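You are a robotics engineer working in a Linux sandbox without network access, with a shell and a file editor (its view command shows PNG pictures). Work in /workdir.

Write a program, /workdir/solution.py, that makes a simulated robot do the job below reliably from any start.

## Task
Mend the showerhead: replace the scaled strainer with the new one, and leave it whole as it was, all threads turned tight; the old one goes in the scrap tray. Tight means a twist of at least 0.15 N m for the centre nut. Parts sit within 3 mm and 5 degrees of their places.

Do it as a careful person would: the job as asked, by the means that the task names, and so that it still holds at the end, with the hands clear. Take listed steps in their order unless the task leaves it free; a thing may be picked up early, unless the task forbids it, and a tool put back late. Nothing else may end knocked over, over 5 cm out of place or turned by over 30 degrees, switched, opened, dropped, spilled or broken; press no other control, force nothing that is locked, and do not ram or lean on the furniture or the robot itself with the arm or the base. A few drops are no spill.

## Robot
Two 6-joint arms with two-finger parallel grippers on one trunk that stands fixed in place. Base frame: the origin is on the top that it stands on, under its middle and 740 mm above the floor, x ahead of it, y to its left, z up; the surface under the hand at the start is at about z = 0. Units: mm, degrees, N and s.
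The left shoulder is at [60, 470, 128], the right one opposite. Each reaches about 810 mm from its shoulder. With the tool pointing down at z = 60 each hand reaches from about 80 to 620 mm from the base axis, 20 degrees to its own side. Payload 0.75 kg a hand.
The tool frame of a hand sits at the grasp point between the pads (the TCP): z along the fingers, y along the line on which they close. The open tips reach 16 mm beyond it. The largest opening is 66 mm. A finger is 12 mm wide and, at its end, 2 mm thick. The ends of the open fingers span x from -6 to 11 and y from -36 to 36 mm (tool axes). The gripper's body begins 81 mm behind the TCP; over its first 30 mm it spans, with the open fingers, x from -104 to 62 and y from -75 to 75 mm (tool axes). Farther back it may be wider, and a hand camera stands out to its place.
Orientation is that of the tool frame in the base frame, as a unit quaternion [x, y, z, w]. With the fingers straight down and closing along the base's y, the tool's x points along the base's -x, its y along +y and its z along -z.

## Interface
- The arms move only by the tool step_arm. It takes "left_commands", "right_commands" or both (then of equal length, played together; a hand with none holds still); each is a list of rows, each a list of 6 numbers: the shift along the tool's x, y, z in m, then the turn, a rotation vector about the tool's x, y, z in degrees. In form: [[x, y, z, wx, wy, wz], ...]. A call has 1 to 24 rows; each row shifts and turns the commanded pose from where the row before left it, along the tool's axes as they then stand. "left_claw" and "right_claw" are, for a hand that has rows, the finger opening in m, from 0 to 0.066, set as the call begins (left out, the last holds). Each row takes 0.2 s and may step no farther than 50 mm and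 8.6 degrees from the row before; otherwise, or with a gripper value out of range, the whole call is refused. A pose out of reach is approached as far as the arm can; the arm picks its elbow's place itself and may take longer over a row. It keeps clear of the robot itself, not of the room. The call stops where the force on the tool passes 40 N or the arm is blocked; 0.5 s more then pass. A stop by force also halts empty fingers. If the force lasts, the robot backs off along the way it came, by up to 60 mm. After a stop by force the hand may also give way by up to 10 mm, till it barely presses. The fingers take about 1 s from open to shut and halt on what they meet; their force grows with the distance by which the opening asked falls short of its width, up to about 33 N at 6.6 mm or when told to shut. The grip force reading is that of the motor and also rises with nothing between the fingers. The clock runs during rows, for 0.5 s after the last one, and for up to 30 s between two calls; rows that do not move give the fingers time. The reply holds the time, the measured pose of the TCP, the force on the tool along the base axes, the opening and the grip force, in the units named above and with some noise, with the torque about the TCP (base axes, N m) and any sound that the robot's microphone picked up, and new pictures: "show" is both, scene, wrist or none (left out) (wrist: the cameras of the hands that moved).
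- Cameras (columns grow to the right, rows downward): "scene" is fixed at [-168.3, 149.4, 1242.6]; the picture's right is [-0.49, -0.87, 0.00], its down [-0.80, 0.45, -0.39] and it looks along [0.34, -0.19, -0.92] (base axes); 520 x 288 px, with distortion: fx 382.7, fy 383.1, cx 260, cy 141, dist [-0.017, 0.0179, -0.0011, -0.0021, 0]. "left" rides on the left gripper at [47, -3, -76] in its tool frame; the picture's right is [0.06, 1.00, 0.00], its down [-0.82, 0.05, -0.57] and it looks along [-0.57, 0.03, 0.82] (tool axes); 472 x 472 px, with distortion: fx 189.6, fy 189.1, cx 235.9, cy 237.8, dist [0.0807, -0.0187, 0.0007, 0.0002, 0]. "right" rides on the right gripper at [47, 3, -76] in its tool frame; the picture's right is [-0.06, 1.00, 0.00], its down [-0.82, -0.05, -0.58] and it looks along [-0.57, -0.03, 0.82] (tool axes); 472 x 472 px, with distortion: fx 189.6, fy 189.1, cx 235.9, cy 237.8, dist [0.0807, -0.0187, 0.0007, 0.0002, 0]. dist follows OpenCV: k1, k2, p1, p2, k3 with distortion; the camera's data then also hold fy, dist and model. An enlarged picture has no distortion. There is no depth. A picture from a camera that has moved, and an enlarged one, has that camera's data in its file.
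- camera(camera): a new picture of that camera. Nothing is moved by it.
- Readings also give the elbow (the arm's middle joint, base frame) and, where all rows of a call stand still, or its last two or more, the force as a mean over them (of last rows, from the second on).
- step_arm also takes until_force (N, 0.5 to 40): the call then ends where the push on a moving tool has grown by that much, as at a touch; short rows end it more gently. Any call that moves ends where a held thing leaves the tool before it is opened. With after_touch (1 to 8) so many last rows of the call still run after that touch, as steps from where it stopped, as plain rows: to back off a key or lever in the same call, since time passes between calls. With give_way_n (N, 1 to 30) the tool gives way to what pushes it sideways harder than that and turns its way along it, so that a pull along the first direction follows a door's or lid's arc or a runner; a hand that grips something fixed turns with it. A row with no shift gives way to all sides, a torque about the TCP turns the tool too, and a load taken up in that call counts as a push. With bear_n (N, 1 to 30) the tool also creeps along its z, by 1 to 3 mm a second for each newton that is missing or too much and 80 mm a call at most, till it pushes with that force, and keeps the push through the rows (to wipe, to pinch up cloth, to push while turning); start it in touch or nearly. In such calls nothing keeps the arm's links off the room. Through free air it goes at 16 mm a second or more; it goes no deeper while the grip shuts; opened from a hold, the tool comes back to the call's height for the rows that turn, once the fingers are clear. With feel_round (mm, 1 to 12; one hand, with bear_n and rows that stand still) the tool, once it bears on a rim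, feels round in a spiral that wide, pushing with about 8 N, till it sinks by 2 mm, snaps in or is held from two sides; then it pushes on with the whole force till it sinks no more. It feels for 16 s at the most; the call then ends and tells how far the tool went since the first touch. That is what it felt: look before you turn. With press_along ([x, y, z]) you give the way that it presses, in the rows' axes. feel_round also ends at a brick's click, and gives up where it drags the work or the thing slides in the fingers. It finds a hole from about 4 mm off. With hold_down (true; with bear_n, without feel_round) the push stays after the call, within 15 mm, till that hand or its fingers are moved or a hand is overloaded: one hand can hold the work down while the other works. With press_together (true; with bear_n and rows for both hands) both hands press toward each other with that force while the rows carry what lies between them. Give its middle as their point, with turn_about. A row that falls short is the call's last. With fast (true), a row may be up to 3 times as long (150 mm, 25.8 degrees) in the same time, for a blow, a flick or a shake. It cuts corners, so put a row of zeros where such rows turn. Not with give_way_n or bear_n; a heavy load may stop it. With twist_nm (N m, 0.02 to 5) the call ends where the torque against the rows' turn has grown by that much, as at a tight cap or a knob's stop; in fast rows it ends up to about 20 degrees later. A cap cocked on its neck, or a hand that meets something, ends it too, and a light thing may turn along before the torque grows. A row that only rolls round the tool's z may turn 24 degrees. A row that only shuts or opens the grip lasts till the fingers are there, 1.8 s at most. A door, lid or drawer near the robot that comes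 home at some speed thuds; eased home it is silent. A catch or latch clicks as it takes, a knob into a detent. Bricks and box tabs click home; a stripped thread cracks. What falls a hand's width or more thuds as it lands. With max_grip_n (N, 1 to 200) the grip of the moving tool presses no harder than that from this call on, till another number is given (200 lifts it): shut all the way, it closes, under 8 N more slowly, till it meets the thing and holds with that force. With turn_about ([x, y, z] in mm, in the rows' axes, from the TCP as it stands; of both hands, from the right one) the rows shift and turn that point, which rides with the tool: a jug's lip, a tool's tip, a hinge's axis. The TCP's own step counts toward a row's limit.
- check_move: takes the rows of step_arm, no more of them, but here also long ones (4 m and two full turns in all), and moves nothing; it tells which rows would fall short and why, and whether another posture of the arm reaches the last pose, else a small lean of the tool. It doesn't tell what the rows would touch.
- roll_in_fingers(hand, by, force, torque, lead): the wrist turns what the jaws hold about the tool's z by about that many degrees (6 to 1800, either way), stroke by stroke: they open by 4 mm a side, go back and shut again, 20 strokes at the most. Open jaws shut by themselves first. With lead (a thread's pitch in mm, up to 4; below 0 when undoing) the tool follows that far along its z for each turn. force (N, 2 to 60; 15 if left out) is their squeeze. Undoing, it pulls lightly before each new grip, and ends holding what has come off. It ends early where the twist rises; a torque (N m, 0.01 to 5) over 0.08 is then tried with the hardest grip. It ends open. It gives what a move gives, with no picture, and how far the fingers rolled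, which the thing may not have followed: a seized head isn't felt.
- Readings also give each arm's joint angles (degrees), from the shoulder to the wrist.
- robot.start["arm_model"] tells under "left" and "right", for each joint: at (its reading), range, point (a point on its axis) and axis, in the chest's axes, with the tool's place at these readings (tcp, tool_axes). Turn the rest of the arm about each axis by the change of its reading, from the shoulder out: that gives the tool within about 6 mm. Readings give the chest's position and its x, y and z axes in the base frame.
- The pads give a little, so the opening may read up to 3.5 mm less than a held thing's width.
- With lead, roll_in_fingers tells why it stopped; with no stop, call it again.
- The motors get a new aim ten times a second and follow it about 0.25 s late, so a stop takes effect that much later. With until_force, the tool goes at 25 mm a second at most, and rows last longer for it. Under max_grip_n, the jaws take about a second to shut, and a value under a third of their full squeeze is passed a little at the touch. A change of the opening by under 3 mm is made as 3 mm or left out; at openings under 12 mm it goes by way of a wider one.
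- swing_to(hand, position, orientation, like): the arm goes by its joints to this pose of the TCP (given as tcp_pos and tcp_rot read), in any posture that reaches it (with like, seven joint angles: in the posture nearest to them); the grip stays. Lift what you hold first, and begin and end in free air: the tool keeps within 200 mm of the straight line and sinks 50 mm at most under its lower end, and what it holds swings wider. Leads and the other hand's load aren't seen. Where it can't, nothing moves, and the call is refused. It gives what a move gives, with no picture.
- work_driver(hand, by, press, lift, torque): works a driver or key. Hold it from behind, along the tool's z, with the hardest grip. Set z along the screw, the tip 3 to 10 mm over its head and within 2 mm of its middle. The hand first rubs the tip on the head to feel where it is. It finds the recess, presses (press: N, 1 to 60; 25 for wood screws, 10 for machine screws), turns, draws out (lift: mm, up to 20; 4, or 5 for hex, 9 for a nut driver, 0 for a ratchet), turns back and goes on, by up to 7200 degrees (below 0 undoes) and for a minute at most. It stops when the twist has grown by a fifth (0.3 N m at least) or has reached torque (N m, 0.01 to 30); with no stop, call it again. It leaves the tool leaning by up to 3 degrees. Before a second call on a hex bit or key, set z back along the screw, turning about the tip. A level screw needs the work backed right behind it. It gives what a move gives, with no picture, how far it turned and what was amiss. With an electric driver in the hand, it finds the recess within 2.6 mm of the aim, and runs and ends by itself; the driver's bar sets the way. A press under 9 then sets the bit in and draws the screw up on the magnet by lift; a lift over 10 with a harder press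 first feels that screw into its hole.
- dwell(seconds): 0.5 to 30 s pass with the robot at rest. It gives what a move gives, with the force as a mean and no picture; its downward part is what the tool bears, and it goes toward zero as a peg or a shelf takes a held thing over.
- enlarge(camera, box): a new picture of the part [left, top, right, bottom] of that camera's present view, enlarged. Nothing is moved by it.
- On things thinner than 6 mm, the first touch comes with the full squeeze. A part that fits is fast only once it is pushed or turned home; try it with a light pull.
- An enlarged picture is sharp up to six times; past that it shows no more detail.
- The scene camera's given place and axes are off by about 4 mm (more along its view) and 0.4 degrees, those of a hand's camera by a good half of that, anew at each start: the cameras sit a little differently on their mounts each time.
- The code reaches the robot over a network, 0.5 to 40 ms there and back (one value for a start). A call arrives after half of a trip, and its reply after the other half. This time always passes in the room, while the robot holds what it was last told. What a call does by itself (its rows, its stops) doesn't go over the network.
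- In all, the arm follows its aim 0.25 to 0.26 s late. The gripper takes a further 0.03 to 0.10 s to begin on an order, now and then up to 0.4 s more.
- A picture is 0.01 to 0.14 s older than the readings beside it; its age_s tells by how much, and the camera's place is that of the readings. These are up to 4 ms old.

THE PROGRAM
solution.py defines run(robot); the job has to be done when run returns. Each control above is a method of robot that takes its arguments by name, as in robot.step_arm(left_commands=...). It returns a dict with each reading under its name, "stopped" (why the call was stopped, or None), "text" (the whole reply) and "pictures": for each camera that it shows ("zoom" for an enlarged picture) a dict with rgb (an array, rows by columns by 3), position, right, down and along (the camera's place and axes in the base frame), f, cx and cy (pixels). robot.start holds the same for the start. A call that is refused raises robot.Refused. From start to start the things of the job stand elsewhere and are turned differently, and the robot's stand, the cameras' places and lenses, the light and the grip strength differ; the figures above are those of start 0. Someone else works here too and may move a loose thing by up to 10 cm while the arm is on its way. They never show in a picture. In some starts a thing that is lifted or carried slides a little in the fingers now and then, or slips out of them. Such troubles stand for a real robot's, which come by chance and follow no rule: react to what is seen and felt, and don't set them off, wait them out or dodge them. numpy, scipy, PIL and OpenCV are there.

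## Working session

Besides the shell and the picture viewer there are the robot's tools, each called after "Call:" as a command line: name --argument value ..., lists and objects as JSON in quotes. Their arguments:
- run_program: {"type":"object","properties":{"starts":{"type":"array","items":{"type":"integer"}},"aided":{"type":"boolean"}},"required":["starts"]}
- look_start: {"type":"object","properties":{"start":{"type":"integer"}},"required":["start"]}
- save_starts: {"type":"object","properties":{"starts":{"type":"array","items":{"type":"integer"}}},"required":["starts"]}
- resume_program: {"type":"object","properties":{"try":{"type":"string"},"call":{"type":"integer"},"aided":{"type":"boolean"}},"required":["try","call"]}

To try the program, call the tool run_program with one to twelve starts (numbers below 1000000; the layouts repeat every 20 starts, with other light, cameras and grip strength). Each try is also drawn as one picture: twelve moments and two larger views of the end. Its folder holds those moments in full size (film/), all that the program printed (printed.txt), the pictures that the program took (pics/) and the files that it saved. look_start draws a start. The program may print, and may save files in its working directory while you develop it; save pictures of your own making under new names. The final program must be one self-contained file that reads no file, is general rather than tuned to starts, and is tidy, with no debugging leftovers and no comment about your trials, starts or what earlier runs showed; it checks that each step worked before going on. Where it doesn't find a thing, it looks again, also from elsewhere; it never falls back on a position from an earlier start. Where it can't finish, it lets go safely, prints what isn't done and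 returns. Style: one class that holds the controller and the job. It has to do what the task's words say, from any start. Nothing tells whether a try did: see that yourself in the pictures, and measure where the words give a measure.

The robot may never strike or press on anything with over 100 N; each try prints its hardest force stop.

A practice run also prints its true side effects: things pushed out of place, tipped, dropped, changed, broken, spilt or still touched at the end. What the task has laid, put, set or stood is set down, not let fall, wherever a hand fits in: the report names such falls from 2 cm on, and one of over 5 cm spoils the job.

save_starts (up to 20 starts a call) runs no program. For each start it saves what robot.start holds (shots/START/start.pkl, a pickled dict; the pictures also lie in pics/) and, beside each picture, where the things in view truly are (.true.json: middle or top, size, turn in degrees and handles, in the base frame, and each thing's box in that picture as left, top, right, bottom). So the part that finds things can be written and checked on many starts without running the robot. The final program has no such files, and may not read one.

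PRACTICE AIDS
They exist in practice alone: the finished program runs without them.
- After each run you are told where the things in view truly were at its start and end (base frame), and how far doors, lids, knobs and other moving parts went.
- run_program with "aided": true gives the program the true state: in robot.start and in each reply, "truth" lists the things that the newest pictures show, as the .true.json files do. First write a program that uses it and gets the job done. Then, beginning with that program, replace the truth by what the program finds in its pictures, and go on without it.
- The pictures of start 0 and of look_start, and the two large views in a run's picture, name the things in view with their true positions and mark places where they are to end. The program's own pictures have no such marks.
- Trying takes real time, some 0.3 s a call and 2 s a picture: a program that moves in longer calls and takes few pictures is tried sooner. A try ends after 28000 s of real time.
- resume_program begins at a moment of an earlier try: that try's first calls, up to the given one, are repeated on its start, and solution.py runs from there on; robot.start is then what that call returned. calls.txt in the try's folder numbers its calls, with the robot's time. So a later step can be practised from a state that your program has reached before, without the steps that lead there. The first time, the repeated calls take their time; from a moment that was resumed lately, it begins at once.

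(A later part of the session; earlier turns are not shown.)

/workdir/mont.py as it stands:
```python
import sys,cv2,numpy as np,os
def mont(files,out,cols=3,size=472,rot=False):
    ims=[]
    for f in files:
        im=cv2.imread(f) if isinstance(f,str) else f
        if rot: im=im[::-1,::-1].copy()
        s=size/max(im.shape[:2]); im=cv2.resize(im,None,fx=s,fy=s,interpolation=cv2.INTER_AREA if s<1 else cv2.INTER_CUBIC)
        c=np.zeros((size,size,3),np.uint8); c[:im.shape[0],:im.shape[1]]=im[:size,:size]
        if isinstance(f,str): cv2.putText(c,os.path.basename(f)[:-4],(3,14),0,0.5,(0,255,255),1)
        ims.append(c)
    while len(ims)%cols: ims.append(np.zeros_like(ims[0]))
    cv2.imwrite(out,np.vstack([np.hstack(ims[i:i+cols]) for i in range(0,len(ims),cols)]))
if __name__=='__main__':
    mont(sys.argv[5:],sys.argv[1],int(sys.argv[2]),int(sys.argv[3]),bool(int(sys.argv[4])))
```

View /workdir/pics/m.png

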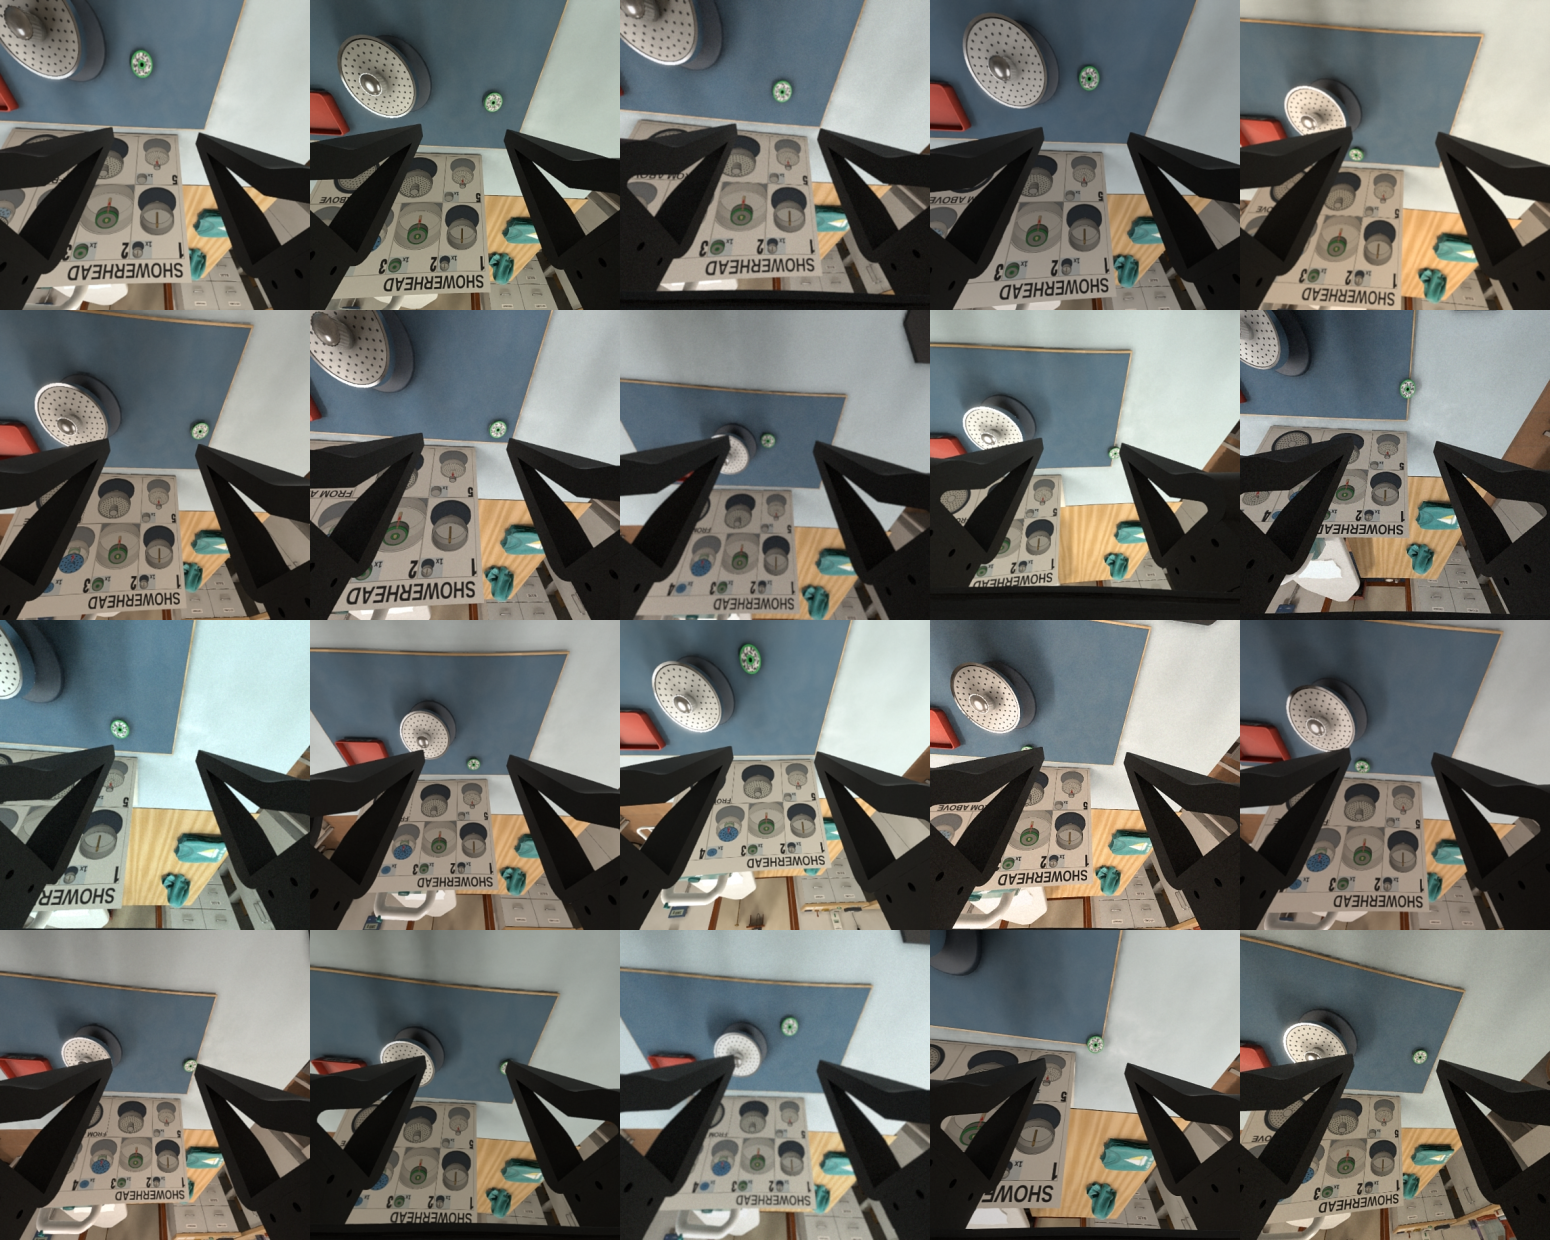

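```bash
cd /workdir; ls runs/003_start0/pics | wc -l; cat > kin.py <<'E'
import numpy as np
from scipy.spatial.transform import Rotation as R
class Kin:
    def __init__(s,st,h):
        m=st['arm_model'][h]; k=[0,1,3,4,5,6]; c=np.array([0,0,128.])
        s.at=np.radians(m['at'])[k]; s.pt=np.array(m['point'])[k]+c; s.ax=np.array(m['axis'])[k]; s.ax/=np.linalg.norm(s.ax,axis=1)[:,None]
        s.tcp=np.array(m['tcp'])+c; s.rot=R.from_matrix(np.array(m['tool_axes']).T).as_matrix(); s.rng=np.radians(m['range'])[k]
    def fk(s,q):
        M=np.eye(3);t=np.zeros(3);A=[];P=[]
        for i in range(6):
            A.append(M@s.ax[i]);P.append(M@s.pt[i]+t)
            Q=R.from_rotvec(s.ax[i]*(q[i]-s.at[i])).as_matrix()
            t=t+M@(s.pt[i]-Q@s.pt[i]);M=M@Q
        p=M@s.tcp+t;A=np.array(A)
        return p,M@s.rot,np.vstack([np.cross(A,p-np.array(P)).T,A.T])
    def ik(s,p,M,q):
        q=np.array(q,float)
        for _ in range(30):
            p0,M0,J=s.fk(q); e=np.r_[p-p0,R.from_matrix(M@M0.T).as_rotvec()]
            if np.abs(e).max()<1e-5:break
            d=np.linalg.solve(J,e); q+=d*min(1,0.3/np.abs(d).max())
        return q
E
python3 - <<'E'
import pickle,numpy as np
from kin import *
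from mont import mont
np.set_printoptions(suppress=True,precision=2,linewidth=200)
L=pickle.load(open('runs/003_start0/log.pkl','rb'))
K=Kin(L[0][2],'right'); k=[0,1,3,4,5,6]
pq=None
for i,(n,kw,r,c) in enumerate(L):
    if n!='step_arm' or i<7: continue
    q=np.radians(r['right_joint angles'])[k]
    p,M,J=K.fk(q)
    qm=K.ik(np.array(r['right_tcp_pos']),R.from_quat(r['right_tcp_rot']).as_matrix(),q)
    qc=K.ik(c['right'][0],c['right'][1].as_matrix(),q)
    tau=J.T@np.r_[np.array(r['right_force'])/1000,r['right_ft_torque']]
    if i<40 or 145<i<160 or 92<i<104: print(i,np.degrees(qm-q),'c-m',np.degrees(qc-qm),'tau',tau)
for i in (150,152,160,164): print(L[i][2]['text'][:300].split('time')[0], L[i][2].keys() - L[0][2].keys())
def im(i):
    return list(L[i][2]['pictures'].values())[-1]['rgb'][:,:,::-1].copy()
mont([im(i) for i in (3,5,8,10,169,170)],'pics/m.png',3,472,True)
E
```

```text
92
7 [ 0.03 -0.09  0.14  0.03 -0.19 -0.05] c-m [ 0.37  0.93 -0.74  0.21  0.16  0.51] tau [-0.25  1.72  4.53 -0.11  3.06 -0.03]
9 [ 0.07  0.    0.11  0.03 -0.09  0.01] c-m [-0.17 -0.05  0.73  0.21 -0.58 -0.06] tau [-0.61 -1.76 -2.29 -0.24 -0.86 -0.01]
12 [ 0.03 -0.01  0.04  0.03 -0.01 -0.02] c-m [-0.35  0.16  0.19  0.21 -0.25 -0.24] tau [-0.33 -0.7  -0.12 -0.13  0.38  0.02]
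13 [ 0.05  0.03 -0.03  0.03  0.02 -0.01] c-m [-0.38  0.31 -0.05  0.21 -0.16 -0.27] tau [ 0.15 -0.14  1.23  0.07  1.26  0.02]
14 [ 0.05  0.02 -0.04  0.03  0.03 -0.  ] c-m [-0.3   0.52 -0.36  0.21 -0.05 -0.19] tau [0.37 1.14 4.18 0.19 2.95 0.02]
15 [ 0.04 -0.11  0.12  0.03 -0.15 -0.11] c-m [-0.3   0.55 -0.44  0.21  0.25 -0.19] tau [0.2  1.48 4.66 0.09 3.03 0.02]
16 [ 0.01  0.    0.04  0.03 -0.08  0.07] c-m [-0.29  0.44 -0.28  0.21  0.2  -0.3 ] tau [0.33 1.64 4.66 0.19 2.93 0.04]
17 [-0.   -0.03  0.12  0.04 -0.14 -0.06] c-m [-0.19  0.47 -0.39  0.2   0.28 -0.08] tau [0.28 1.49 4.42 0.12 2.82 0.03]
19 [-0.01 -0.02  0.1   0.04 -0.13 -0.07] c-m [ 0.04  0.26 -0.05  0.2   0.15  0.15] tau [-0.07 -0.3   0.89  0.    0.91  0.02]
20 [-0.04 -0.01  0.09  0.04 -0.12  0.  ] c-m [0.18 0.04 0.29 0.2  0.02 0.29] tau [-0.56 -0.22  1.32 -0.26  1.24 -0.04]
21 [ 0.03  0.03  0.04  0.03 -0.15 -0.02] c-m [ 0.12 -0.19  0.36  0.21 -0.07  0.23] tau [ 0.03 -1.76 -2.47  0.01 -1.   -0.04]
22 [ 0.03 -0.11  0.08  0.03 -0.06 -0.02] c-m [ 0.14 -0.35  0.63  0.21 -0.18  0.24] tau [-0.31 -1.22 -1.54 -0.13 -0.58 -0.02]
23 [-0.04 -0.06  0.03  0.04  0.    0.  ] c-m [ 0.13 -0.6   0.8   0.2  -0.36  0.23] tau [ 0.06 -1.46 -2.73  0.03 -1.35 -0.  ]
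24 [ 0.03 -0.12  0.16  0.04 -0.11 -0.02] c-m [ 0.17 -0.73  0.47  0.2  -0.16  0.27] tau [-0.3  -1.37 -3.07 -0.15 -1.7  -0.02]
25 [-0.05 -0.04  0.03  0.05  0.   -0.01] c-m [ 0.17 -0.99  0.61  0.19 -0.28  0.28] tau [-0.43 -1.12 -3.41 -0.17 -2.08 -0.  ]
26 [-0.05  0.05 -0.05  0.06  0.05 -0.  ] c-m [ 0.19 -1.27  0.68  0.19 -0.34  0.29] tau [-0.24 -0.8  -3.35 -0.13 -2.2  -0.04]
27 [-0.01  0.02 -0.03  0.06  0.05 -0.07] c-m [ 0.07 -1.43  0.96  0.18 -0.45  0.18] tau [ 0.11 -0.61 -2.27  0.02 -1.47 -0.05]
28 [-0.03 -0.07  0.07  0.12 -0.   -0.09] c-m [ 0.11 -1.53  0.85  0.12 -0.41  0.21] tau [ 0.02 -0.73 -3.7   0.   -2.53 -0.04]
29 [ 0.05 -0.02 -0.01  0.08 -0.17 -0.  ] c-m [ 0.05 -1.76  0.71  0.16 -0.14  0.15] tau [-0.05 -1.25 -4.28  0.01 -2.73 -0.03]
30 [ 0.03 -0.    0.08  0.   -0.01 -0.01] c-m [-0.01 -1.75  0.1   0.24 -0.    0.08] tau [-0.54 -0.04 -4.25 -0.17 -3.33  0.01]
32 [ 0.03 -0.    0.08  0.   -0.01 -0.01] c-m [-0.23 -1.57 -0.18  0.24  0.1  -0.14] tau [ 0.3   1.2  -1.52  0.17 -1.85 -0.01]
33 [ 0.04  0.02 -0.04 -0.    0.08  0.11] c-m [-0.27 -1.42 -0.34  0.24  0.11 -0.28] tau [0.45 2.6  1.98 0.24 0.08 0.05]
34 [ 0.04 -0.02  0.03 -0.02 -0.01  0.11] c-m [-0.28 -1.19 -0.5   0.26  0.31 -0.3 ] tau [0.32 2.14 2.22 0.16 0.54 0.02]
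35 [ 0.03  0.07 -0.09  0.07  0.02 -0.02] c-m [-0.19 -1.09 -0.28  0.17  0.19 -0.09] tau [0.67 2.23 2.34 0.3  0.6  0.02]
36 [-0.01  0.02  0.01  0.06  0.07 -0.06] c-m [-0.17 -0.86 -0.57  0.18  0.25 -0.07] tau [0.21 2.17 1.88 0.12 0.33 0.03]
37 [ 0.05 -0.01 -0.03  0.05  0.02  0.  ] c-m [-0.25 -0.64 -0.24  0.19  0.21 -0.15] tau [ 0.31  2.13  3.3   0.15  1.47 -0.03]
39 [-0.04  0.01 -0.03  0.04 -0.01 -0.09] c-m [-0.06 -0.26  0.12  0.2  -0.02  0.04] tau [ 0.22  1.48  3.63  0.13  2.13 -0.02]
93 [-0.05  0.04 -0.03 -0.02 -0.02 -0.02] c-m [-0.22 -0.72  0.62  0.51 -0.42 -0.14] tau [ 0.15 -1.36 -3.09  0.02 -1.66  0.01]
94 [ 0.03  0.1  -0.1   0.01  0.03 -0.03] c-m [-0.18 -1.7   0.22  0.36 -0.03 -0.08] tau [-0.   -0.35 -4.31 -0.06 -3.22  0.02]
95 [-0.02 -0.03 -0.05 -0.03  0.07  0.03] c-m [-0.31 -1.57  0.07  0.38 -0.01 -0.34] tau [ 0.1  -0.55 -4.43  0.08 -3.13  0.05]
96 [ 0.    0.01 -0.03 -0.02  0.1  -0.1 ] c-m [-0.23 -1.47  0.04  0.39 -0.08 -0.14] tau [ 0.41 -0.15 -4.19  0.18 -3.13  0.03]
98 [ 0.01  0.01 -0.04 -0.05 -0.04  0.  ] c-m [ 0.05 -0.5  -0.84  0.1   0.59  0.19] tau [-0.13  2.24  2.54 -0.05  0.73 -0.01]
99 [-0.06  0.01  0.05  0.03 -0.02 -0.06] c-m [ 0.31  0.49 -0.33 -0.16  0.12  0.44] tau [ 0.05  0.76  3.95  0.03  2.67 -0.01]
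100 [ 0.05 -0.06  0.07 -0.01 -0.15  0.05] c-m [ 0.18  0.47 -0.29  0.1   0.11  0.28] tau [-0.2   1.01  4.13  0.01  2.74  0.  ]
101 [-0.03 -0.    0.08 -0.01 -0.12  0.  ] c-m [ 0.23  0.46 -0.25 -0.05  0.15  0.35] tau [-0.29  1.17  4.28 -0.03  2.78 -0.02]
102 [ 0.05  0.03 -0.08 -0.01  0.05 -0.12] c-m [ 0.22  0.38 -0.07  0.01 -0.04  0.45] tau [-0.05  1.59  4.49  0.08  2.8  -0.02]
103 [-0.02  0.04 -0.15 -0.04  0.07  0.  ] c-m [ 0.25  0.47 -0.21  0.01  0.03  0.48] tau [-0.12  1.55  4.38  0.06  2.76 -0.03]
146 [-0.    0.04 -0.02 -0.01 -0.05 -0.05] c-m [-0.2   0.01  0.25  0.15 -0.32 -0.3 ] tau [-0.6   1.8   4.25 -0.2   2.44 -0.01]
147 [-0.01  0.02 -0.02 -0.01 -0.03 -0.03] c-m [-0.19  0.04  0.25  0.15 -0.34 -0.42] tau [ 0.02 -0.61 -0.28  0.04  0.16  0.03]
148 [-0.01  0.02 -0.02 -0.01 -0.03 -0.  ] c-m [-0.19  0.04  0.25  0.15 -0.34 -0.54] tau [ 0.15 -0.19  0.06  0.07  0.23 -0.02]
150 [-0.03  0.05 -0.05  0.03  0.02 -0.14] c-m [-0.17  0.02  0.26  0.08 -0.35 -0.5 ] tau [ 0.21  0.9   2.41  0.09  1.51 -0.  ]
152 [ 0.05 -0.01  0.06  0.03 -0.11  0.02] c-m [ 1.36  0.08  0.13  0.85  0.07 -4.35] tau [-4.76 -0.69 -0.79 -0.45  0.09  1.06]
154 [ 0.07 -0.    0.02 -0.12  0.    0.02] c-m [-0.06  0.06 -0.09  0.46  0.13  0.03] tau [-0.05  0.85  2.31  0.02  1.34 -0.06]
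156 [ 0.04  0.02  0.05 -0.   -0.    0.03] c-m [-0.04  0.02  0.01  0.34 -0.01  0.03] tau [-0.04  1.08  3.49  0.04  2.29 -0.04]
158 [ 0.03 -0.02  0.15 -0.04 -0.11  0.07] c-m [-0.02  0.05  0.01  0.25 -0.03  0.29] tau [-0.11 -0.48  0.25 -0.01  0.5  -0.04]
 {"right joints allow a turn about the tool's z of"}
 {"right joints allow a turn about the tool's z of"}
 {'right hand out of reach, approached as far as the arm can', "right joints allow a turn about the tool's z of"}
 {"right joints allow a turn about the tool's z of"}
```

View /workdir/pics/m.png

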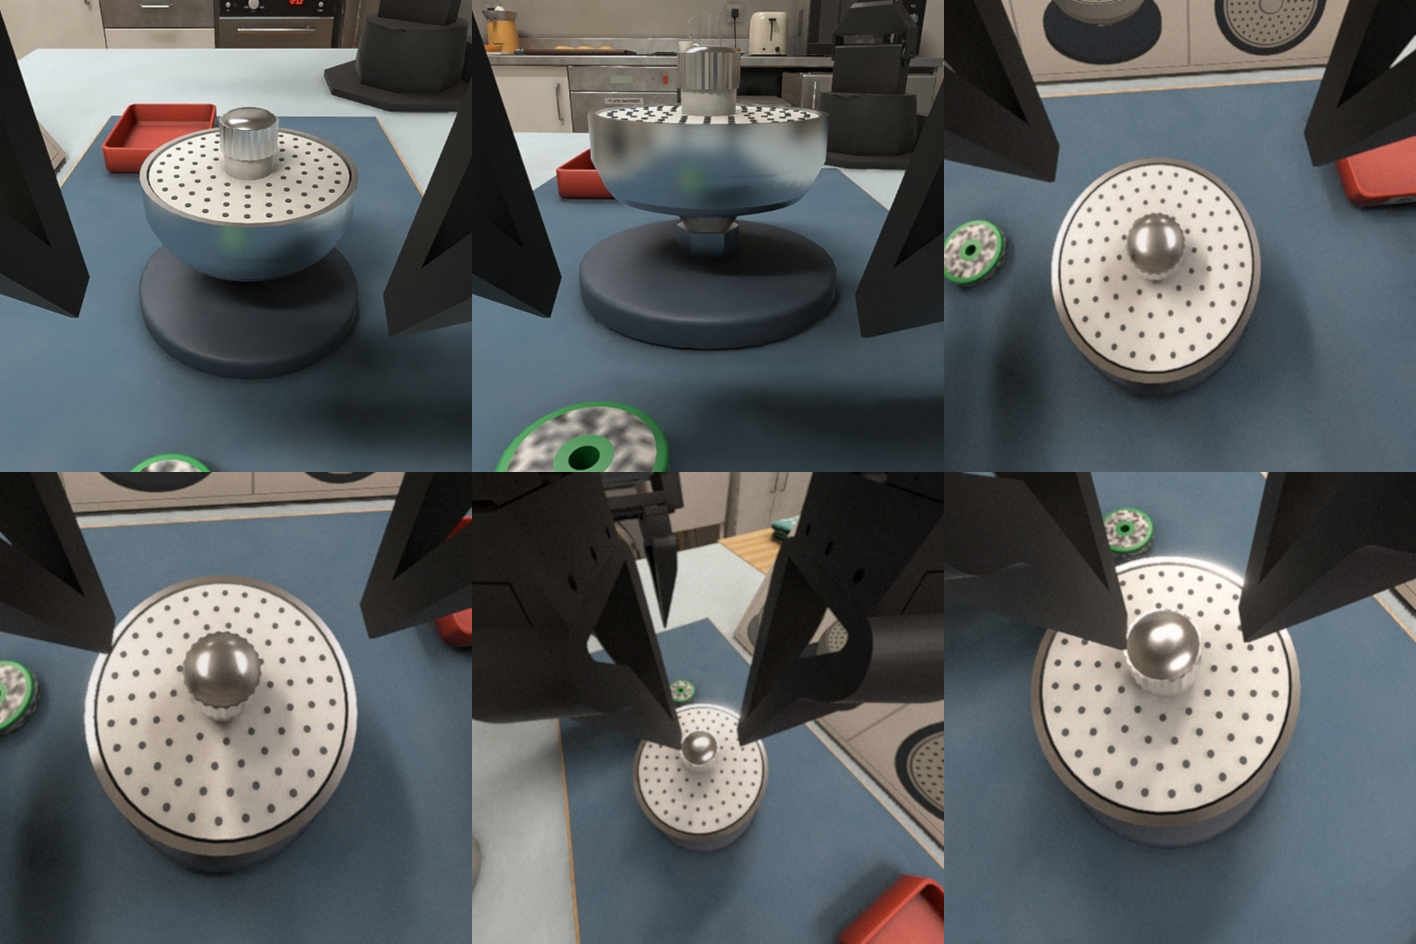

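```bash
cd /workdir; cat > vis.py <<'E'
import numpy as np,cv2,pickle
from scipy.spatial.transform import Rotation as R
from scipy.optimize import least_squares
from scipy import ndimage as ndi
np.set_printoptions(suppress=True,precision=2,linewidth=200)
class Cam:
    def __init__(s,p):
        s.rgb=p['rgb']; s.p=np.array(p['position'],float)
        s.M=R.from_matrix(np.array([p['right'],p['down'],p['along']]).T).as_matrix()
        s.K=np.array([[p['f'],0,p['cx']],[0,p.get('fy',p['f']),p['cy']],[0,0,1.]]); s.d=np.array(p.get('dist',np.zeros(5)),float)
    def proj(s,X):
        c=(np.atleast_2d(X)-s.p)@s.M; x=c[...,0]/c[...,2]; y=c[...,1]/c[...,2]; r=np.minimum(x*x+y*y,3.5); k1,k2,p1,p2,k3=s.d
        g=1+k1*r+k2*r*r
        return np.stack([(x*g+2*p1*x*y+p2*(r+2*x*x))*s.K[0,0]+s.K[0,2],(y*g+p1*(r+2*y*y)+2*p2*x*y)*s.K[1,1]+s.K[1,2]],-1)
    def ray(s,u):
        n=cv2.undistortPoints(np.array(u,float).reshape(-1,1,2),s.K,s.d).reshape(-1,2)
        return np.c_[n,np.ones(len(n))]@s.M.T
    def on(s,u,z):
        d=s.ray(u); return s.p+d*((z-s.p[2])/d[:,2])[:,None]
    def moved(s,x,about):
        import copy; c=copy.copy(s); Q=R.from_rotvec(x[3:],degrees=True).as_matrix(); c.M=Q@s.M; c.p=about+Q@(s.p-about)+x[:3]; return c
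    def top(s,c,half,res):
        g=np.arange(-half,half+1e-6,res); X,Y=np.meshgrid(g,g)
        u=s.proj(np.stack([c[0]-Y,c[1]-X,np.full_like(X,c[2])],-1)).astype(np.float32)
        return cv2.remap(s.rgb,u[...,0],u[...,1],cv2.INTER_LINEAR)
def pic(L,i,k=None): 
    P=L[i][2]['pictures']; return P[k] if k else list(P.values())[-1]
def dots(rgb,sig):
    g=np.log(rgb.astype(np.float32).mean(2)+10)
    d=cv2.GaussianBlur(g,(0,0),sig*2)-cv2.GaussianBlur(g,(0,0),sig)
    m=(d==ndi.maximum_filter(d,int(3*sig)|1))&(d>0.08); m[:2]=m[-2:]=0; m[:,:2]=m[:,-2:]=0
    y,x=np.nonzero(m)
    dxx=d[y,x+1]+d[y,x-1]-2*d[y,x];dyy=d[y+1,x]+d[y-1,x]-2*d[y,x];dxy=(d[y+1,x+1]+d[y-1,x-1]-d[y+1,x-1]-d[y-1,x+1])/4
    det=dxx*dyy-dxy**2; ok=det>0.19*(dxx+dyy)**2
    gx=(d[y,x+1]-d[y,x-1])/2;gy=(d[y+1,x]-d[y-1,x])/2
    return np.c_[x-(dyy*gx-dxy*gy)/det,y-(dxx*gy-dxy*gx)/det][ok]
E
python3 - <<'E'
from vis import *
L=pickle.load(open('runs/003_start0/log.pkl','rb'))
c=Cam(pic(L,10)); u=dots(c.rgb,2.5)
g=cv2.GaussianBlur(c.rgb.mean(2),(0,0),8); u=u[g[u[:,1].astype(int),u[:,0].astype(int)]>130]
P=c.on(u,93)[:,:2]
h=cv2.convexHull(P.astype(np.float32),returnPoints=False).ravel(); print(len(u),len(h))
C=np.array([265,-40,93.])
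def f(x): return np.linalg.norm(c.moved(np.r_[x,0],C).on(u[h],93)[:,:2]-C[:2],axis=1)-42
x=least_squares(f,np.zeros(5),loss='cauchy').x; print(x,f(x))
P=c.moved(np.r_[x,0],C).on(u,93)[:,:2]-C[:2]; r=np.hypot(*P.T); a=np.degrees(np.arctan2(P[:,1],P[:,0]))
print(np.sort(r))
for lo,hi in((15,24),(24,31),(31,38),(38,45)):
    print(np.sort(a[(r>lo)&(r<hi)]).round(0))
E
```

```text
81 22
[ 3.55 -5.7  -1.83 -1.16  0.39] [-0.02 -0.02 -0.   -0.05 37.97 -0.02  0.01  0.01  0.01  0.01 -0.    0.   -0.01 -0.02 -0.02 -0.01 -0.01 -0.01  0.05  0.01  0.02  0.04]
[18.35 18.35 18.45 18.49 18.54 18.57 18.58 18.59 26.26 26.29 26.29 26.3  26.33 26.36 26.38 26.4  26.41 26.42 26.42 26.42 26.43 26.44 26.46 26.54 26.56 26.63 34.08 34.09 34.1  34.11 34.14 34.14 34.14
 34.19 34.2  34.2  34.2  34.21 34.21 34.22 34.22 34.22 34.23 34.24 34.25 34.25 34.27 34.27 34.28 34.31 41.82 41.83 41.85 41.86 41.87 41.9  41.91 41.93 41.93 41.95 41.98 41.98 41.98 41.98 41.98 41.99
 41.99 41.99 41.99 42.   42.   42.   42.01 42.01 42.01 42.01 42.01 42.02 42.04 42.05 79.97]
[-177. -118.  -88.  -58.   62.   92.  123.  153.]
[-168. -148. -128. -108.  -88.  -68.  -48.  -28.   -8.   12.   32.   52.   72.   92.  112.  133.  152.  172.]
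[-178. -163. -148. -133. -118. -103.  -88.  -73.  -58.  -43.  -28.  -13.    2.   17.   32.   47.   62.   77.   92.  107.  122.  137.  152.  167.]
[-172. -160. -148. -136. -124. -112. -100.  -88.  -76.  -64.  -52.  -40.  -28.  -16.   -4.    8.   20.   32.   44.   56.   68.   80.   92.  104.  116.  128.  140.  152.  164.  176.]
```

```bash
cd /workdir; cat >> vis.py <<'E'
PAT=np.array([[r*np.sin(2*np.pi*i/n),-r*np.cos(2*np.pi*i/n),0] for r,n in ((19,12),(27,18),(35,24),(43,30)) for i in range(n)])
from scipy.spatial import cKDTree
def platefit(c,C,pat=PAT,rng=14):
    sig=1.25*c.K[0,0]/np.linalg.norm(C-c.p)*0.7
    u=dots(c.rgb,max(sig,0.9)); P=c.on(u,C[2])[:,:2]-C[:2]; k=np.hypot(*P.T)<50+rng; u=u[k];P=P[k]
    best=None
    for s in (0.94,0.97,1,1.03,1.06):
      for a in range(-12,13,2):
        Q=s*R.from_euler('z',a,degrees=True).apply(pat)[:,:2]; d=(P[:,None]-Q[None]).reshape(-1,2)
        H,e,_=np.histogram2d(d[:,0],d[:,1],bins=[np.arange(-rng,rng+.1,0.5)]*2); H=cv2.GaussianBlur(H,(0,0),1.6)
        i,j=np.unravel_index(H.argmax(),H.shape)
        if best is None or H.max()>best[0]: best=(H.max(),Q+[e[i]+.25,e[j]+.25])
    d,j=cKDTree(P).query(best[1]); ok=d<2; x=np.zeros(6)
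    for it in range(3):
        r=least_squares(lambda x:(c.moved(x,C).proj(C+pat[ok])-u[j[ok]]).ravel(),x,loss='cauchy',f_scale=0.5); x=r.x
        d,j=cKDTree(u).query(c.moved(x,C).proj(C+pat)); ok=d<(4,2,1.5)[it]
    return x,ok.sum(),np.median(d[ok])
E
python3 - <<'E'
from vis import *
L=pickle.load(open('runs/003_start0/log.pkl','rb'))
C=np.array([265,-40,93.])
for i,(n,kw,r,cm) in enumerate(L):
    if 'right_tcp_pos' in r: st=r
    if n!='enlarge': continue
    h=kw['camera']
    c=Cam(pic(L,i)); x,n,e=platefit(c,C); p=np.array(st[h+'_tcp_pos'])
    Q=R.from_rotvec(x[3:],degrees=True)
    print(i,h,'dTCP',C+Q.apply(p-C)+x[:3]-p,'rot',x[3:],n,round(e,2),p,st[h+'_joint angles'])
E
```

```text
3 left dTCP [ 0.89  0.63 -2.05] rot [ 0.62 -1.16 -1.29] 70 0.06 [266.6  89.6 141.2] [56.7, 5.3, 0.0, 102.8, 12.8, 55.1, -39.2]
5 left dTCP [  0.04 -16.43   0.66] rot [ 0.65  0.62 -6.48] 6 0.83 [265.3  87.7  78.7] [52.5, 6.6, 0.0, 119.8, 42.8, 31.0, -71.0]
8 right dTCP [ 3.54 -5.27  1.56] rot [-1.1   1.02 -2.07] 82 0.05 [267.1 -44.3 223.9] [64.1, 23.9, 0.0, 57.4, -0.2, 98.5, 64.0]
10 right dTCP [ 3.7  -4.31  1.85] rot [-1.07  1.   -2.18] 81 0.06 [264.7 -39.1 168.4] [64.6, 24.1, 0.0, 67.6, -0.2, 88.2, 64.5]
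18 right dTCP [ 3.45 -4.29  1.38] rot [-1.07  1.02 -2.17] 81 0.07 [275.9 -40.3 166.9] [63.4, 24.8, 0.0, 66.8, -0.2, 88.1, 63.3]
31 right dTCP [ 3.9  -4.65  1.61] rot [-1.16  0.92 -2.18] 76 0.06 [254.2 -39.1 151.1] [65.8, 24.7, 0.0, 70.0, -0.2, 86.9, 65.7]
38 right dTCP [ 3.59 -4.6   1.45] rot [-1.16  0.99 -2.2 ] 80 0.07 [263.8 -39.2 158.4] [64.7, 24.7, 0.0, 68.7, -0.2, 87.3, 64.6]
45 right dTCP [ 4.05 -4.53  1.67] rot [-1.12  1.01 -2.13] 80 0.06 [265.6 -29.1 167.3] [65.1, 26.1, 0.0, 64.7, -0.2, 89.0, 64.9]
58 right dTCP [ 3.82 -4.34  1.57] rot [-1.16  0.99 -2.21] 77 0.08 [265.3 -49.1 152.4] [64.1, 23.6, 0.0, 71.6, -0.2, 86.4, 64.0]
65 right dTCP [ 3.59 -4.31  1.53] rot [-1.11  0.99 -2.17] 81 0.06 [266.2 -41.2 166.8] [64.4, 23.7, 0.0, 68.6, -0.2, 87.4, 64.2]
72 right dTCP [ 3.56 -4.36  1.3 ] rot [-1.11  1.01 -2.15] 81 0.06 [266.  -41.  178.7] [64.5, 23.7, 0.0, 66.4, -0.2, 89.7, 64.3]
85 right dTCP [ 3.59 -4.4   1.3 ] rot [-1.09  1.02 -2.18] 81 0.07 [266.1 -40.3 158.9] [64.5, 23.7, 0.0, 70.1, -0.2, 85.6, 64.3]
92 right dTCP [ 3.76 -4.55  1.56] rot [-1.09  1.01 -2.17] 81 0.06 [265.6 -41.5 166.2] [64.5, 23.7, 0.0, 68.7, -0.2, 87.4, 64.3]
97 right dTCP [ 3.71 -4.4   1.16] rot [-1.13  1.2  -2.15] 80 0.07 [264.8 -39.2 152.9] [63.6, 21.5, 0.0, 74.9, 2.4, 79.7, 63.2]
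106 right dTCP [ 3.82 -4.32  1.51] rot [-1.1   0.79 -2.17] 79 0.06 [266.6 -41.6 168. ] [65.3, 27.9, 0.0, 61.8, -2.4, 95.3, 65.4]
111 right dTCP [ 3.85 -4.38  1.45] rot [-1.12  0.97 -2.18] 78 0.08 [266.  -38.1 151.6] [64.6, 26.1, 0.0, 67.7, -0.2, 88.0, 64.8]
116 right dTCP [ 3.81 -4.22  1.59] rot [-1.31  1.04 -2.01] 80 0.06 [264.2 -41.1 162.9] [62.5, 26.1, 0.0, 65.8, 4.8, 91.1, 62.7]
125 right dTCP [ 3.95 -4.75  1.44] rot [-0.99  0.85 -2.35] 79 0.08 [267.2 -38.8 153.1] [66.5, 24.1, 0.0, 70.8, -5.2, 84.5, 67.1]
130 right dTCP [ 3.64 -4.45  1.26] rot [-1.09  1.   -2.2 ] 81 0.07 [264.5 -40.4 162.3] [64.8, 24.0, 0.0, 69.0, -0.5, 87.1, 64.9]
135 right dTCP [ 3.4  -4.47  1.44] rot [-1.11  1.03 -2.18] 81 0.05 [263.9 -39.2 164.9] [64.7, 24.0, 0.0, 68.5, -0.1, 87.4, 58.9]
144 right dTCP [ 3.88 -4.57  1.37] rot [-1.13  1.   -2.17] 81 0.05 [263.9 -39.8 166.1] [64.7, 24.0, 0.0, 68.3, -0.1, 87.8, 70.5]
149 right dTCP [ 3.7  -4.42  1.64] rot [-1.13  1.03 -2.17] 81 0.07 [263.9 -39.8 166.6] [64.7, 24.0, 0.0, 68.2, -0.1, 87.9, 65.0]
151 right dTCP [ 2.88 -3.69  1.5 ] rot [-0.98  0.98 -2.25] 80 0.05 [263.9 -39.8 166.5] [64.7, 24.0, 0.0, 68.2, -0.1, 87.9, 20.1]
153 right dTCP [ 1.46 -3.84  1.29] rot [-0.79  1.08 -2.21] 76 0.06 [278.1 -45.7 166.4] [63.1, 24.0, 0.0, 68.2, -0.9, 87.6, -21.2]
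155 right dTCP [ 3.54 -4.46  1.48] rot [-1.11  1.04 -2.1 ] 81 0.07 [266.  -40.4 165. ] [64.5, 24.0, 0.0, 68.5, -0.3, 87.4, 64.4]
157 right dTCP [ 3.81 -5.75  1.3 ] rot [-1.18  1.12 -2.1 ] 81 0.06 [265.8 -40.4 165.2] [64.5, 24.0, 0.0, 68.4, -0.3, 87.5, 109.4]
159 right dTCP [ 3.13 -6.49  1.18] rot [-1.16  1.28 -2.04] 80 0.06 [265.6 -40.4 165.5] [64.5, 24.0, 0.0, 68.3, -0.2, 87.6, 154.1]
161 right dTCP [ 2.35 -6.59  1.37] rot [-1.13  1.32 -2.18] 81 0.06 [265.9 -40.6 165.5] [64.4, 24.0, 0.0, 68.3, 0.0, 87.6, 175.2]
163 right dTCP [ 2.53 -6.65  1.15] rot [-1.12  1.3  -2.18] 81 0.06 [266.8 -40.9 165.5] [64.3, 24.0, 0.0, 68.3, 0.0, 87.6, 175.2]
166 right dTCP [ 2.33 -3.64  1.43] rot [-0.91  1.04 -2.14] 76 0.06 [267.3 -41.6 164.9] [64.2, 24.0, 0.0, 68.5, 0.0, 87.6, -3.7]
168 right dTCP [ 2.31 -3.58  1.44] rot [-0.96  1.02 -2.14] 73 0.06 [267.3 -41.6 164.9] [64.2, 24.0, 0.0, 68.5, 0.0, 87.6, -3.7]
170 right dTCP [ 2.35 -3.61  1.43] rot [-0.94  1.05 -2.14] 69 0.07 [267.3 -41.6 164.9] [64.2, 24.0, 0.0, 68.5, 0.0, 87.6, -3.7]
172 right dTCP [ 2.38 -3.62  1.42] rot [-0.92  1.07 -2.15] 64 0.06 [267.3 -41.6 164.9] [64.2, 24.0, 0.0, 68.5, 0.0, 87.6, -3.7]
174 right dTCP [ 2.35 -3.58  1.42] rot [-0.96  1.05 -2.15] 59 0.05 [267.3 -41.6 164.9] [64.2, 24.0, 0.0, 68.5, 0.0, 87.6, -3.7]
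176 right dTCP [ 2.27 -3.71  1.44] rot [-0.85  0.99 -2.15] 58 0.06 [267.3 -41.6 164.9] [64.2, 24.0, 0.0, 68.5, 0.0, 87.6, -3.7]
```

```bash
cd /workdir
cat > base1.py <<'E'
import numpy as np, cv2, pickle
from types import SimpleNamespace as NS
from scipy.spatial.transform import Rotation as R
from scipy.optimize import least_squares
from scipy import ndimage as ndi
from scipy.spatial import cKDTree
np.set_printoptions(suppress=True,precision=2,linewidth=200)
DOWN=np.diag([-1.,1,-1]); JOINTS=[0,1,3,4,5,6]
PLAY=np.radians([.22,1.1,.5,.25,.25,.25])
def turn(v): return R.from_rotvec(v).as_matrix()
def vec(M): return R.from_matrix(M).as_rotvec()
def down(yaw,lean=0): return turn([0,0,np.radians(yaw)])@turn([0,-np.radians(lean),0])@DOWN
class B:
    def __init__(s,robot):
        s.robot=robot; s.st=robot.start; s.log=[('start',{},robot.start,None)]; s.arm={}
        for h in ('left','right'):
            m=robot.start['arm_model'][h] if 'arm_model' in robot.start else pickle.loads(MODEL)[h]; c=np.array([0,0,128.]); ax=np.array(m['axis'])[JOINTS]
            s.arm[h]=NS(at=np.radians(m['at'])[JOINTS],pt=np.array(m['point'])[JOINTS]+c,ax=ax/np.linalg.norm(ax,axis=1)[:,None],tcp=np.array(m['tcp'])+c,rot=turn(vec(np.array(m['tool_axes']).T)))
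            s.arm[h].aim=s.joints(h)
    def fk(s,h,q):
        a=s.arm[h];M=np.eye(3);t=np.zeros(3);A=[];P=[]
        for ax,pt,Q in zip(a.ax,a.pt,turn(a.ax*(q-a.at)[:,None])):
            A.append(M@ax);P.append(M@pt+t);t=t+M@(pt-Q@pt);M=M@Q
        p=M@a.tcp+t;A=np.array(A)
        return p,M@a.rot,np.vstack([np.cross(A,p-np.array(P)).T,A.T])
    def ik(s,h,p,M,q):
        q=np.array(q,float)
        for _ in range(40):
            p0,M0,J=s.fk(h,q); e=np.r_[p-p0,vec(M@M0.T)]
            if np.abs(e).max()<1e-4:return q
            d=np.linalg.solve(J,e); q+=d*min(1,0.3/np.abs(d).max())
    def joints(s,h):
        q=np.radians(s.st[h+'_joint angles'])[JOINTS]; p,M,J=s.fk(h,q); w=np.array([1/150]*3+[.7]*3)
        e=np.r_[s.st[h+'_tcp_pos']-p,vec(R.from_quat(s.st[h+'_tcp_rot']).as_matrix()@M.T)]
        return q+np.linalg.lstsq(np.vstack([J*w[:,None],np.eye(6)]),np.r_[e*w,np.zeros(6)],rcond=None)[0]
    def pose(s,h): return s.fk(h,s.joints(h))[:2]
    def call(s,name,**k):
        r=getattr(s.robot,name)(**k)
        if 'left_tcp_pos' in r: s.st=r
        s.log.append((name,k,r,{h:a.aim.copy() for h,a in s.arm.items()}))
        return r
    def say(s,h,tag=''):
        p,M=s.pose(h)
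        print(len(s.log)-1,tag,'p',p.round(1),'tilt',np.degrees(M[:2,2]).round(1),'yaw %.1f'%np.degrees(np.arctan2(-M[1,0],-M[0,0])),'lag',np.degrees(s.arm[h].aim-s.joints(h)),'F',s.st[h+'_force'],s.st[h+'_ft_torque'][2],'gap',s.st[h+'_finger_gap'],s.st[h+'_finger_force'],s.st['stopped'] or '',{k:v for k,v in s.st.items() if k not in s.log[0][2] and 'allow' not in k and k!='truth'} or '')
    def play(s,h,qs,claw=None,**k):
        for i in range(0,len(qs),24):
            p,M,_=s.fk(h,s.arm[h].aim); rows=[]
            for q in qs[i:i+24]:
                p1,M1,_=s.fk(h,q); rows.append(np.r_[M.T@(p1-p)/1000,np.degrees(vec(M.T@M1))].round(7).tolist()); p,M=p1,M1
            s.arm[h].aim=q
            if claw is not None: k[h+'_claw']=claw/1000
            r=s.call('step_arm',**{h+'_commands':rows},**k)
            if r['stopped']: s.arm[h].aim=s.joints(h); break
        return r
    def line(s,h,p,M,step=25,deg=6,free=True,comp=1,**k):
        a=s.arm[h]; q0=s.joints(h); p0,M0,_=s.fk(h,q0); w=vec(M@M0.T); p=np.array(p,float)
        n=max(int(max(np.linalg.norm(p-p0)/step,np.degrees(np.linalg.norm(w))/deg))+1,2)
        q=q0; qs=[]; lag=np.zeros(6)
        for i in range(1,n+1):
            q1=s.ik(h,p0+(p-p0)*i/n,turn(w*i/n)@M0,q)
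            if q1 is None: print('unreachable',p); return None
            lag=np.clip(lag+(q1-q)/np.radians(.04)*PLAY,-PLAY,PLAY)
            if i==1: qs.append(q+lag*.8*comp)
            qs.append(q1+lag*comp); q=q1
        r=s.play(h,qs,**k)
        if free:
            q=s.joints(h); a.aim=q+np.clip(a.aim-q,-PLAY,PLAY)
        return r
    def settle(s,h,p,M,n=4,tol=.25,v=False):
        out=[]
        for i in range(n):
            p0,M0=s.pose(h); e=p-p0; out.append(np.r_[np.hypot(*e[:2]),e[2],np.degrees(np.linalg.norm(vec(M@M0.T)))])
            if out[-1][0]<tol and abs(e[2])<2*tol and out[-1][2]<.4: break
            s.line(h,p,M,step=3,deg=2)
        if v: print('settle',*out)
    def grip(s,h,g,n=1,**k): return s.play(h,[s.arm[h].aim]*n,claw=g,**k)
    def zoom(s,h,X,rad):
        c=s.cam(h); u=c.proj(X)[0]; d=X-c.p; half=max(40,189*rad*np.linalg.norm(d)/(d@c.M[:,2])**2); half=min(half,235)
        u=np.clip(u,half,472-half)
        return Cam(s.call('enlarge',camera=h,box=[int(u[0]-half),int(u[1]-half),int(u[0]-half)+int(2*half),int(u[1]-half)+int(2*half)])['pictures']['zoom'])
    def cam(s,h):
        p,M=s.pose(h); g=1 if h=='left' else -1
        return Cam(dict(rgb=None,position=p+M@[47,-3*g,-76],right=M@[.06*g,1,0],down=M@[-.82,.05*g,-.575],along=M@[-.57,.03*g,.82],f=189.6,cx=235.9,cy=237.8,dist=[.0807,-.0187,0,0,0]))
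    def truth(s,name):
        for _,_,r,_ in s.log[::-1]:
            for t in r.get('truth') or []:
                if t['name']==name and 'centre' in t: return t
    def save(s): pickle.dump(s.log,open('log.pkl','wb'))
def run(robot):
    b=B(robot)
    try: job(b)
    finally: b.save()
E
cat vis.py base1.py > solution.py; cat >> solution.py <<'E'
def job(b):
    H=np.array(b.truth('spray plate')['centre']); H[2]=93
    h='left' if H[1]>0 else 'right'; o='right' if h=='left' else 'left'; g=1 if h=='left' else -1
    b.line(o,[230,-g*400,280],down(0))
    for d,yaw,lean in (((-20,g*60,150),0,0),((0,g*15,100),0,0),((0,0,60),0,0),((0,0,60),-g*70,0),((0,0,60),-g*140,0),((0,0,60),g*60,0),((-20,g*140,50),-g*90,0),((-90,g*120,40),-g*60,0),((90,g*130,40),-g*120,0),((-110,0,40),0,0),((-80,g*230,60),-g*70,0),((70,g*230,60),-g*100,0),((-30,g*60,110),-g*60,20)):
        b.line(h,H+d,down(yaw,lean)); b.settle(h,H+d,down(yaw,lean),n=5,v=True); b.zoom(h,H,65)
    b.line(h,H+(0,0,70),down(-g*45))
    rs=np.random.RandomState(0)
    for i in range(6): b.settle(h,H+(0,0,70)+rs.randn(3)*1.5,down(-g*45),n=6,v=True)
    for z in (100,90,80,70,60,55,65,80,95):
        b.line(h,H+(0,0,z),down(-g*45),step=2); b.say(h,z+93)
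E
```

```text
(no output)
```

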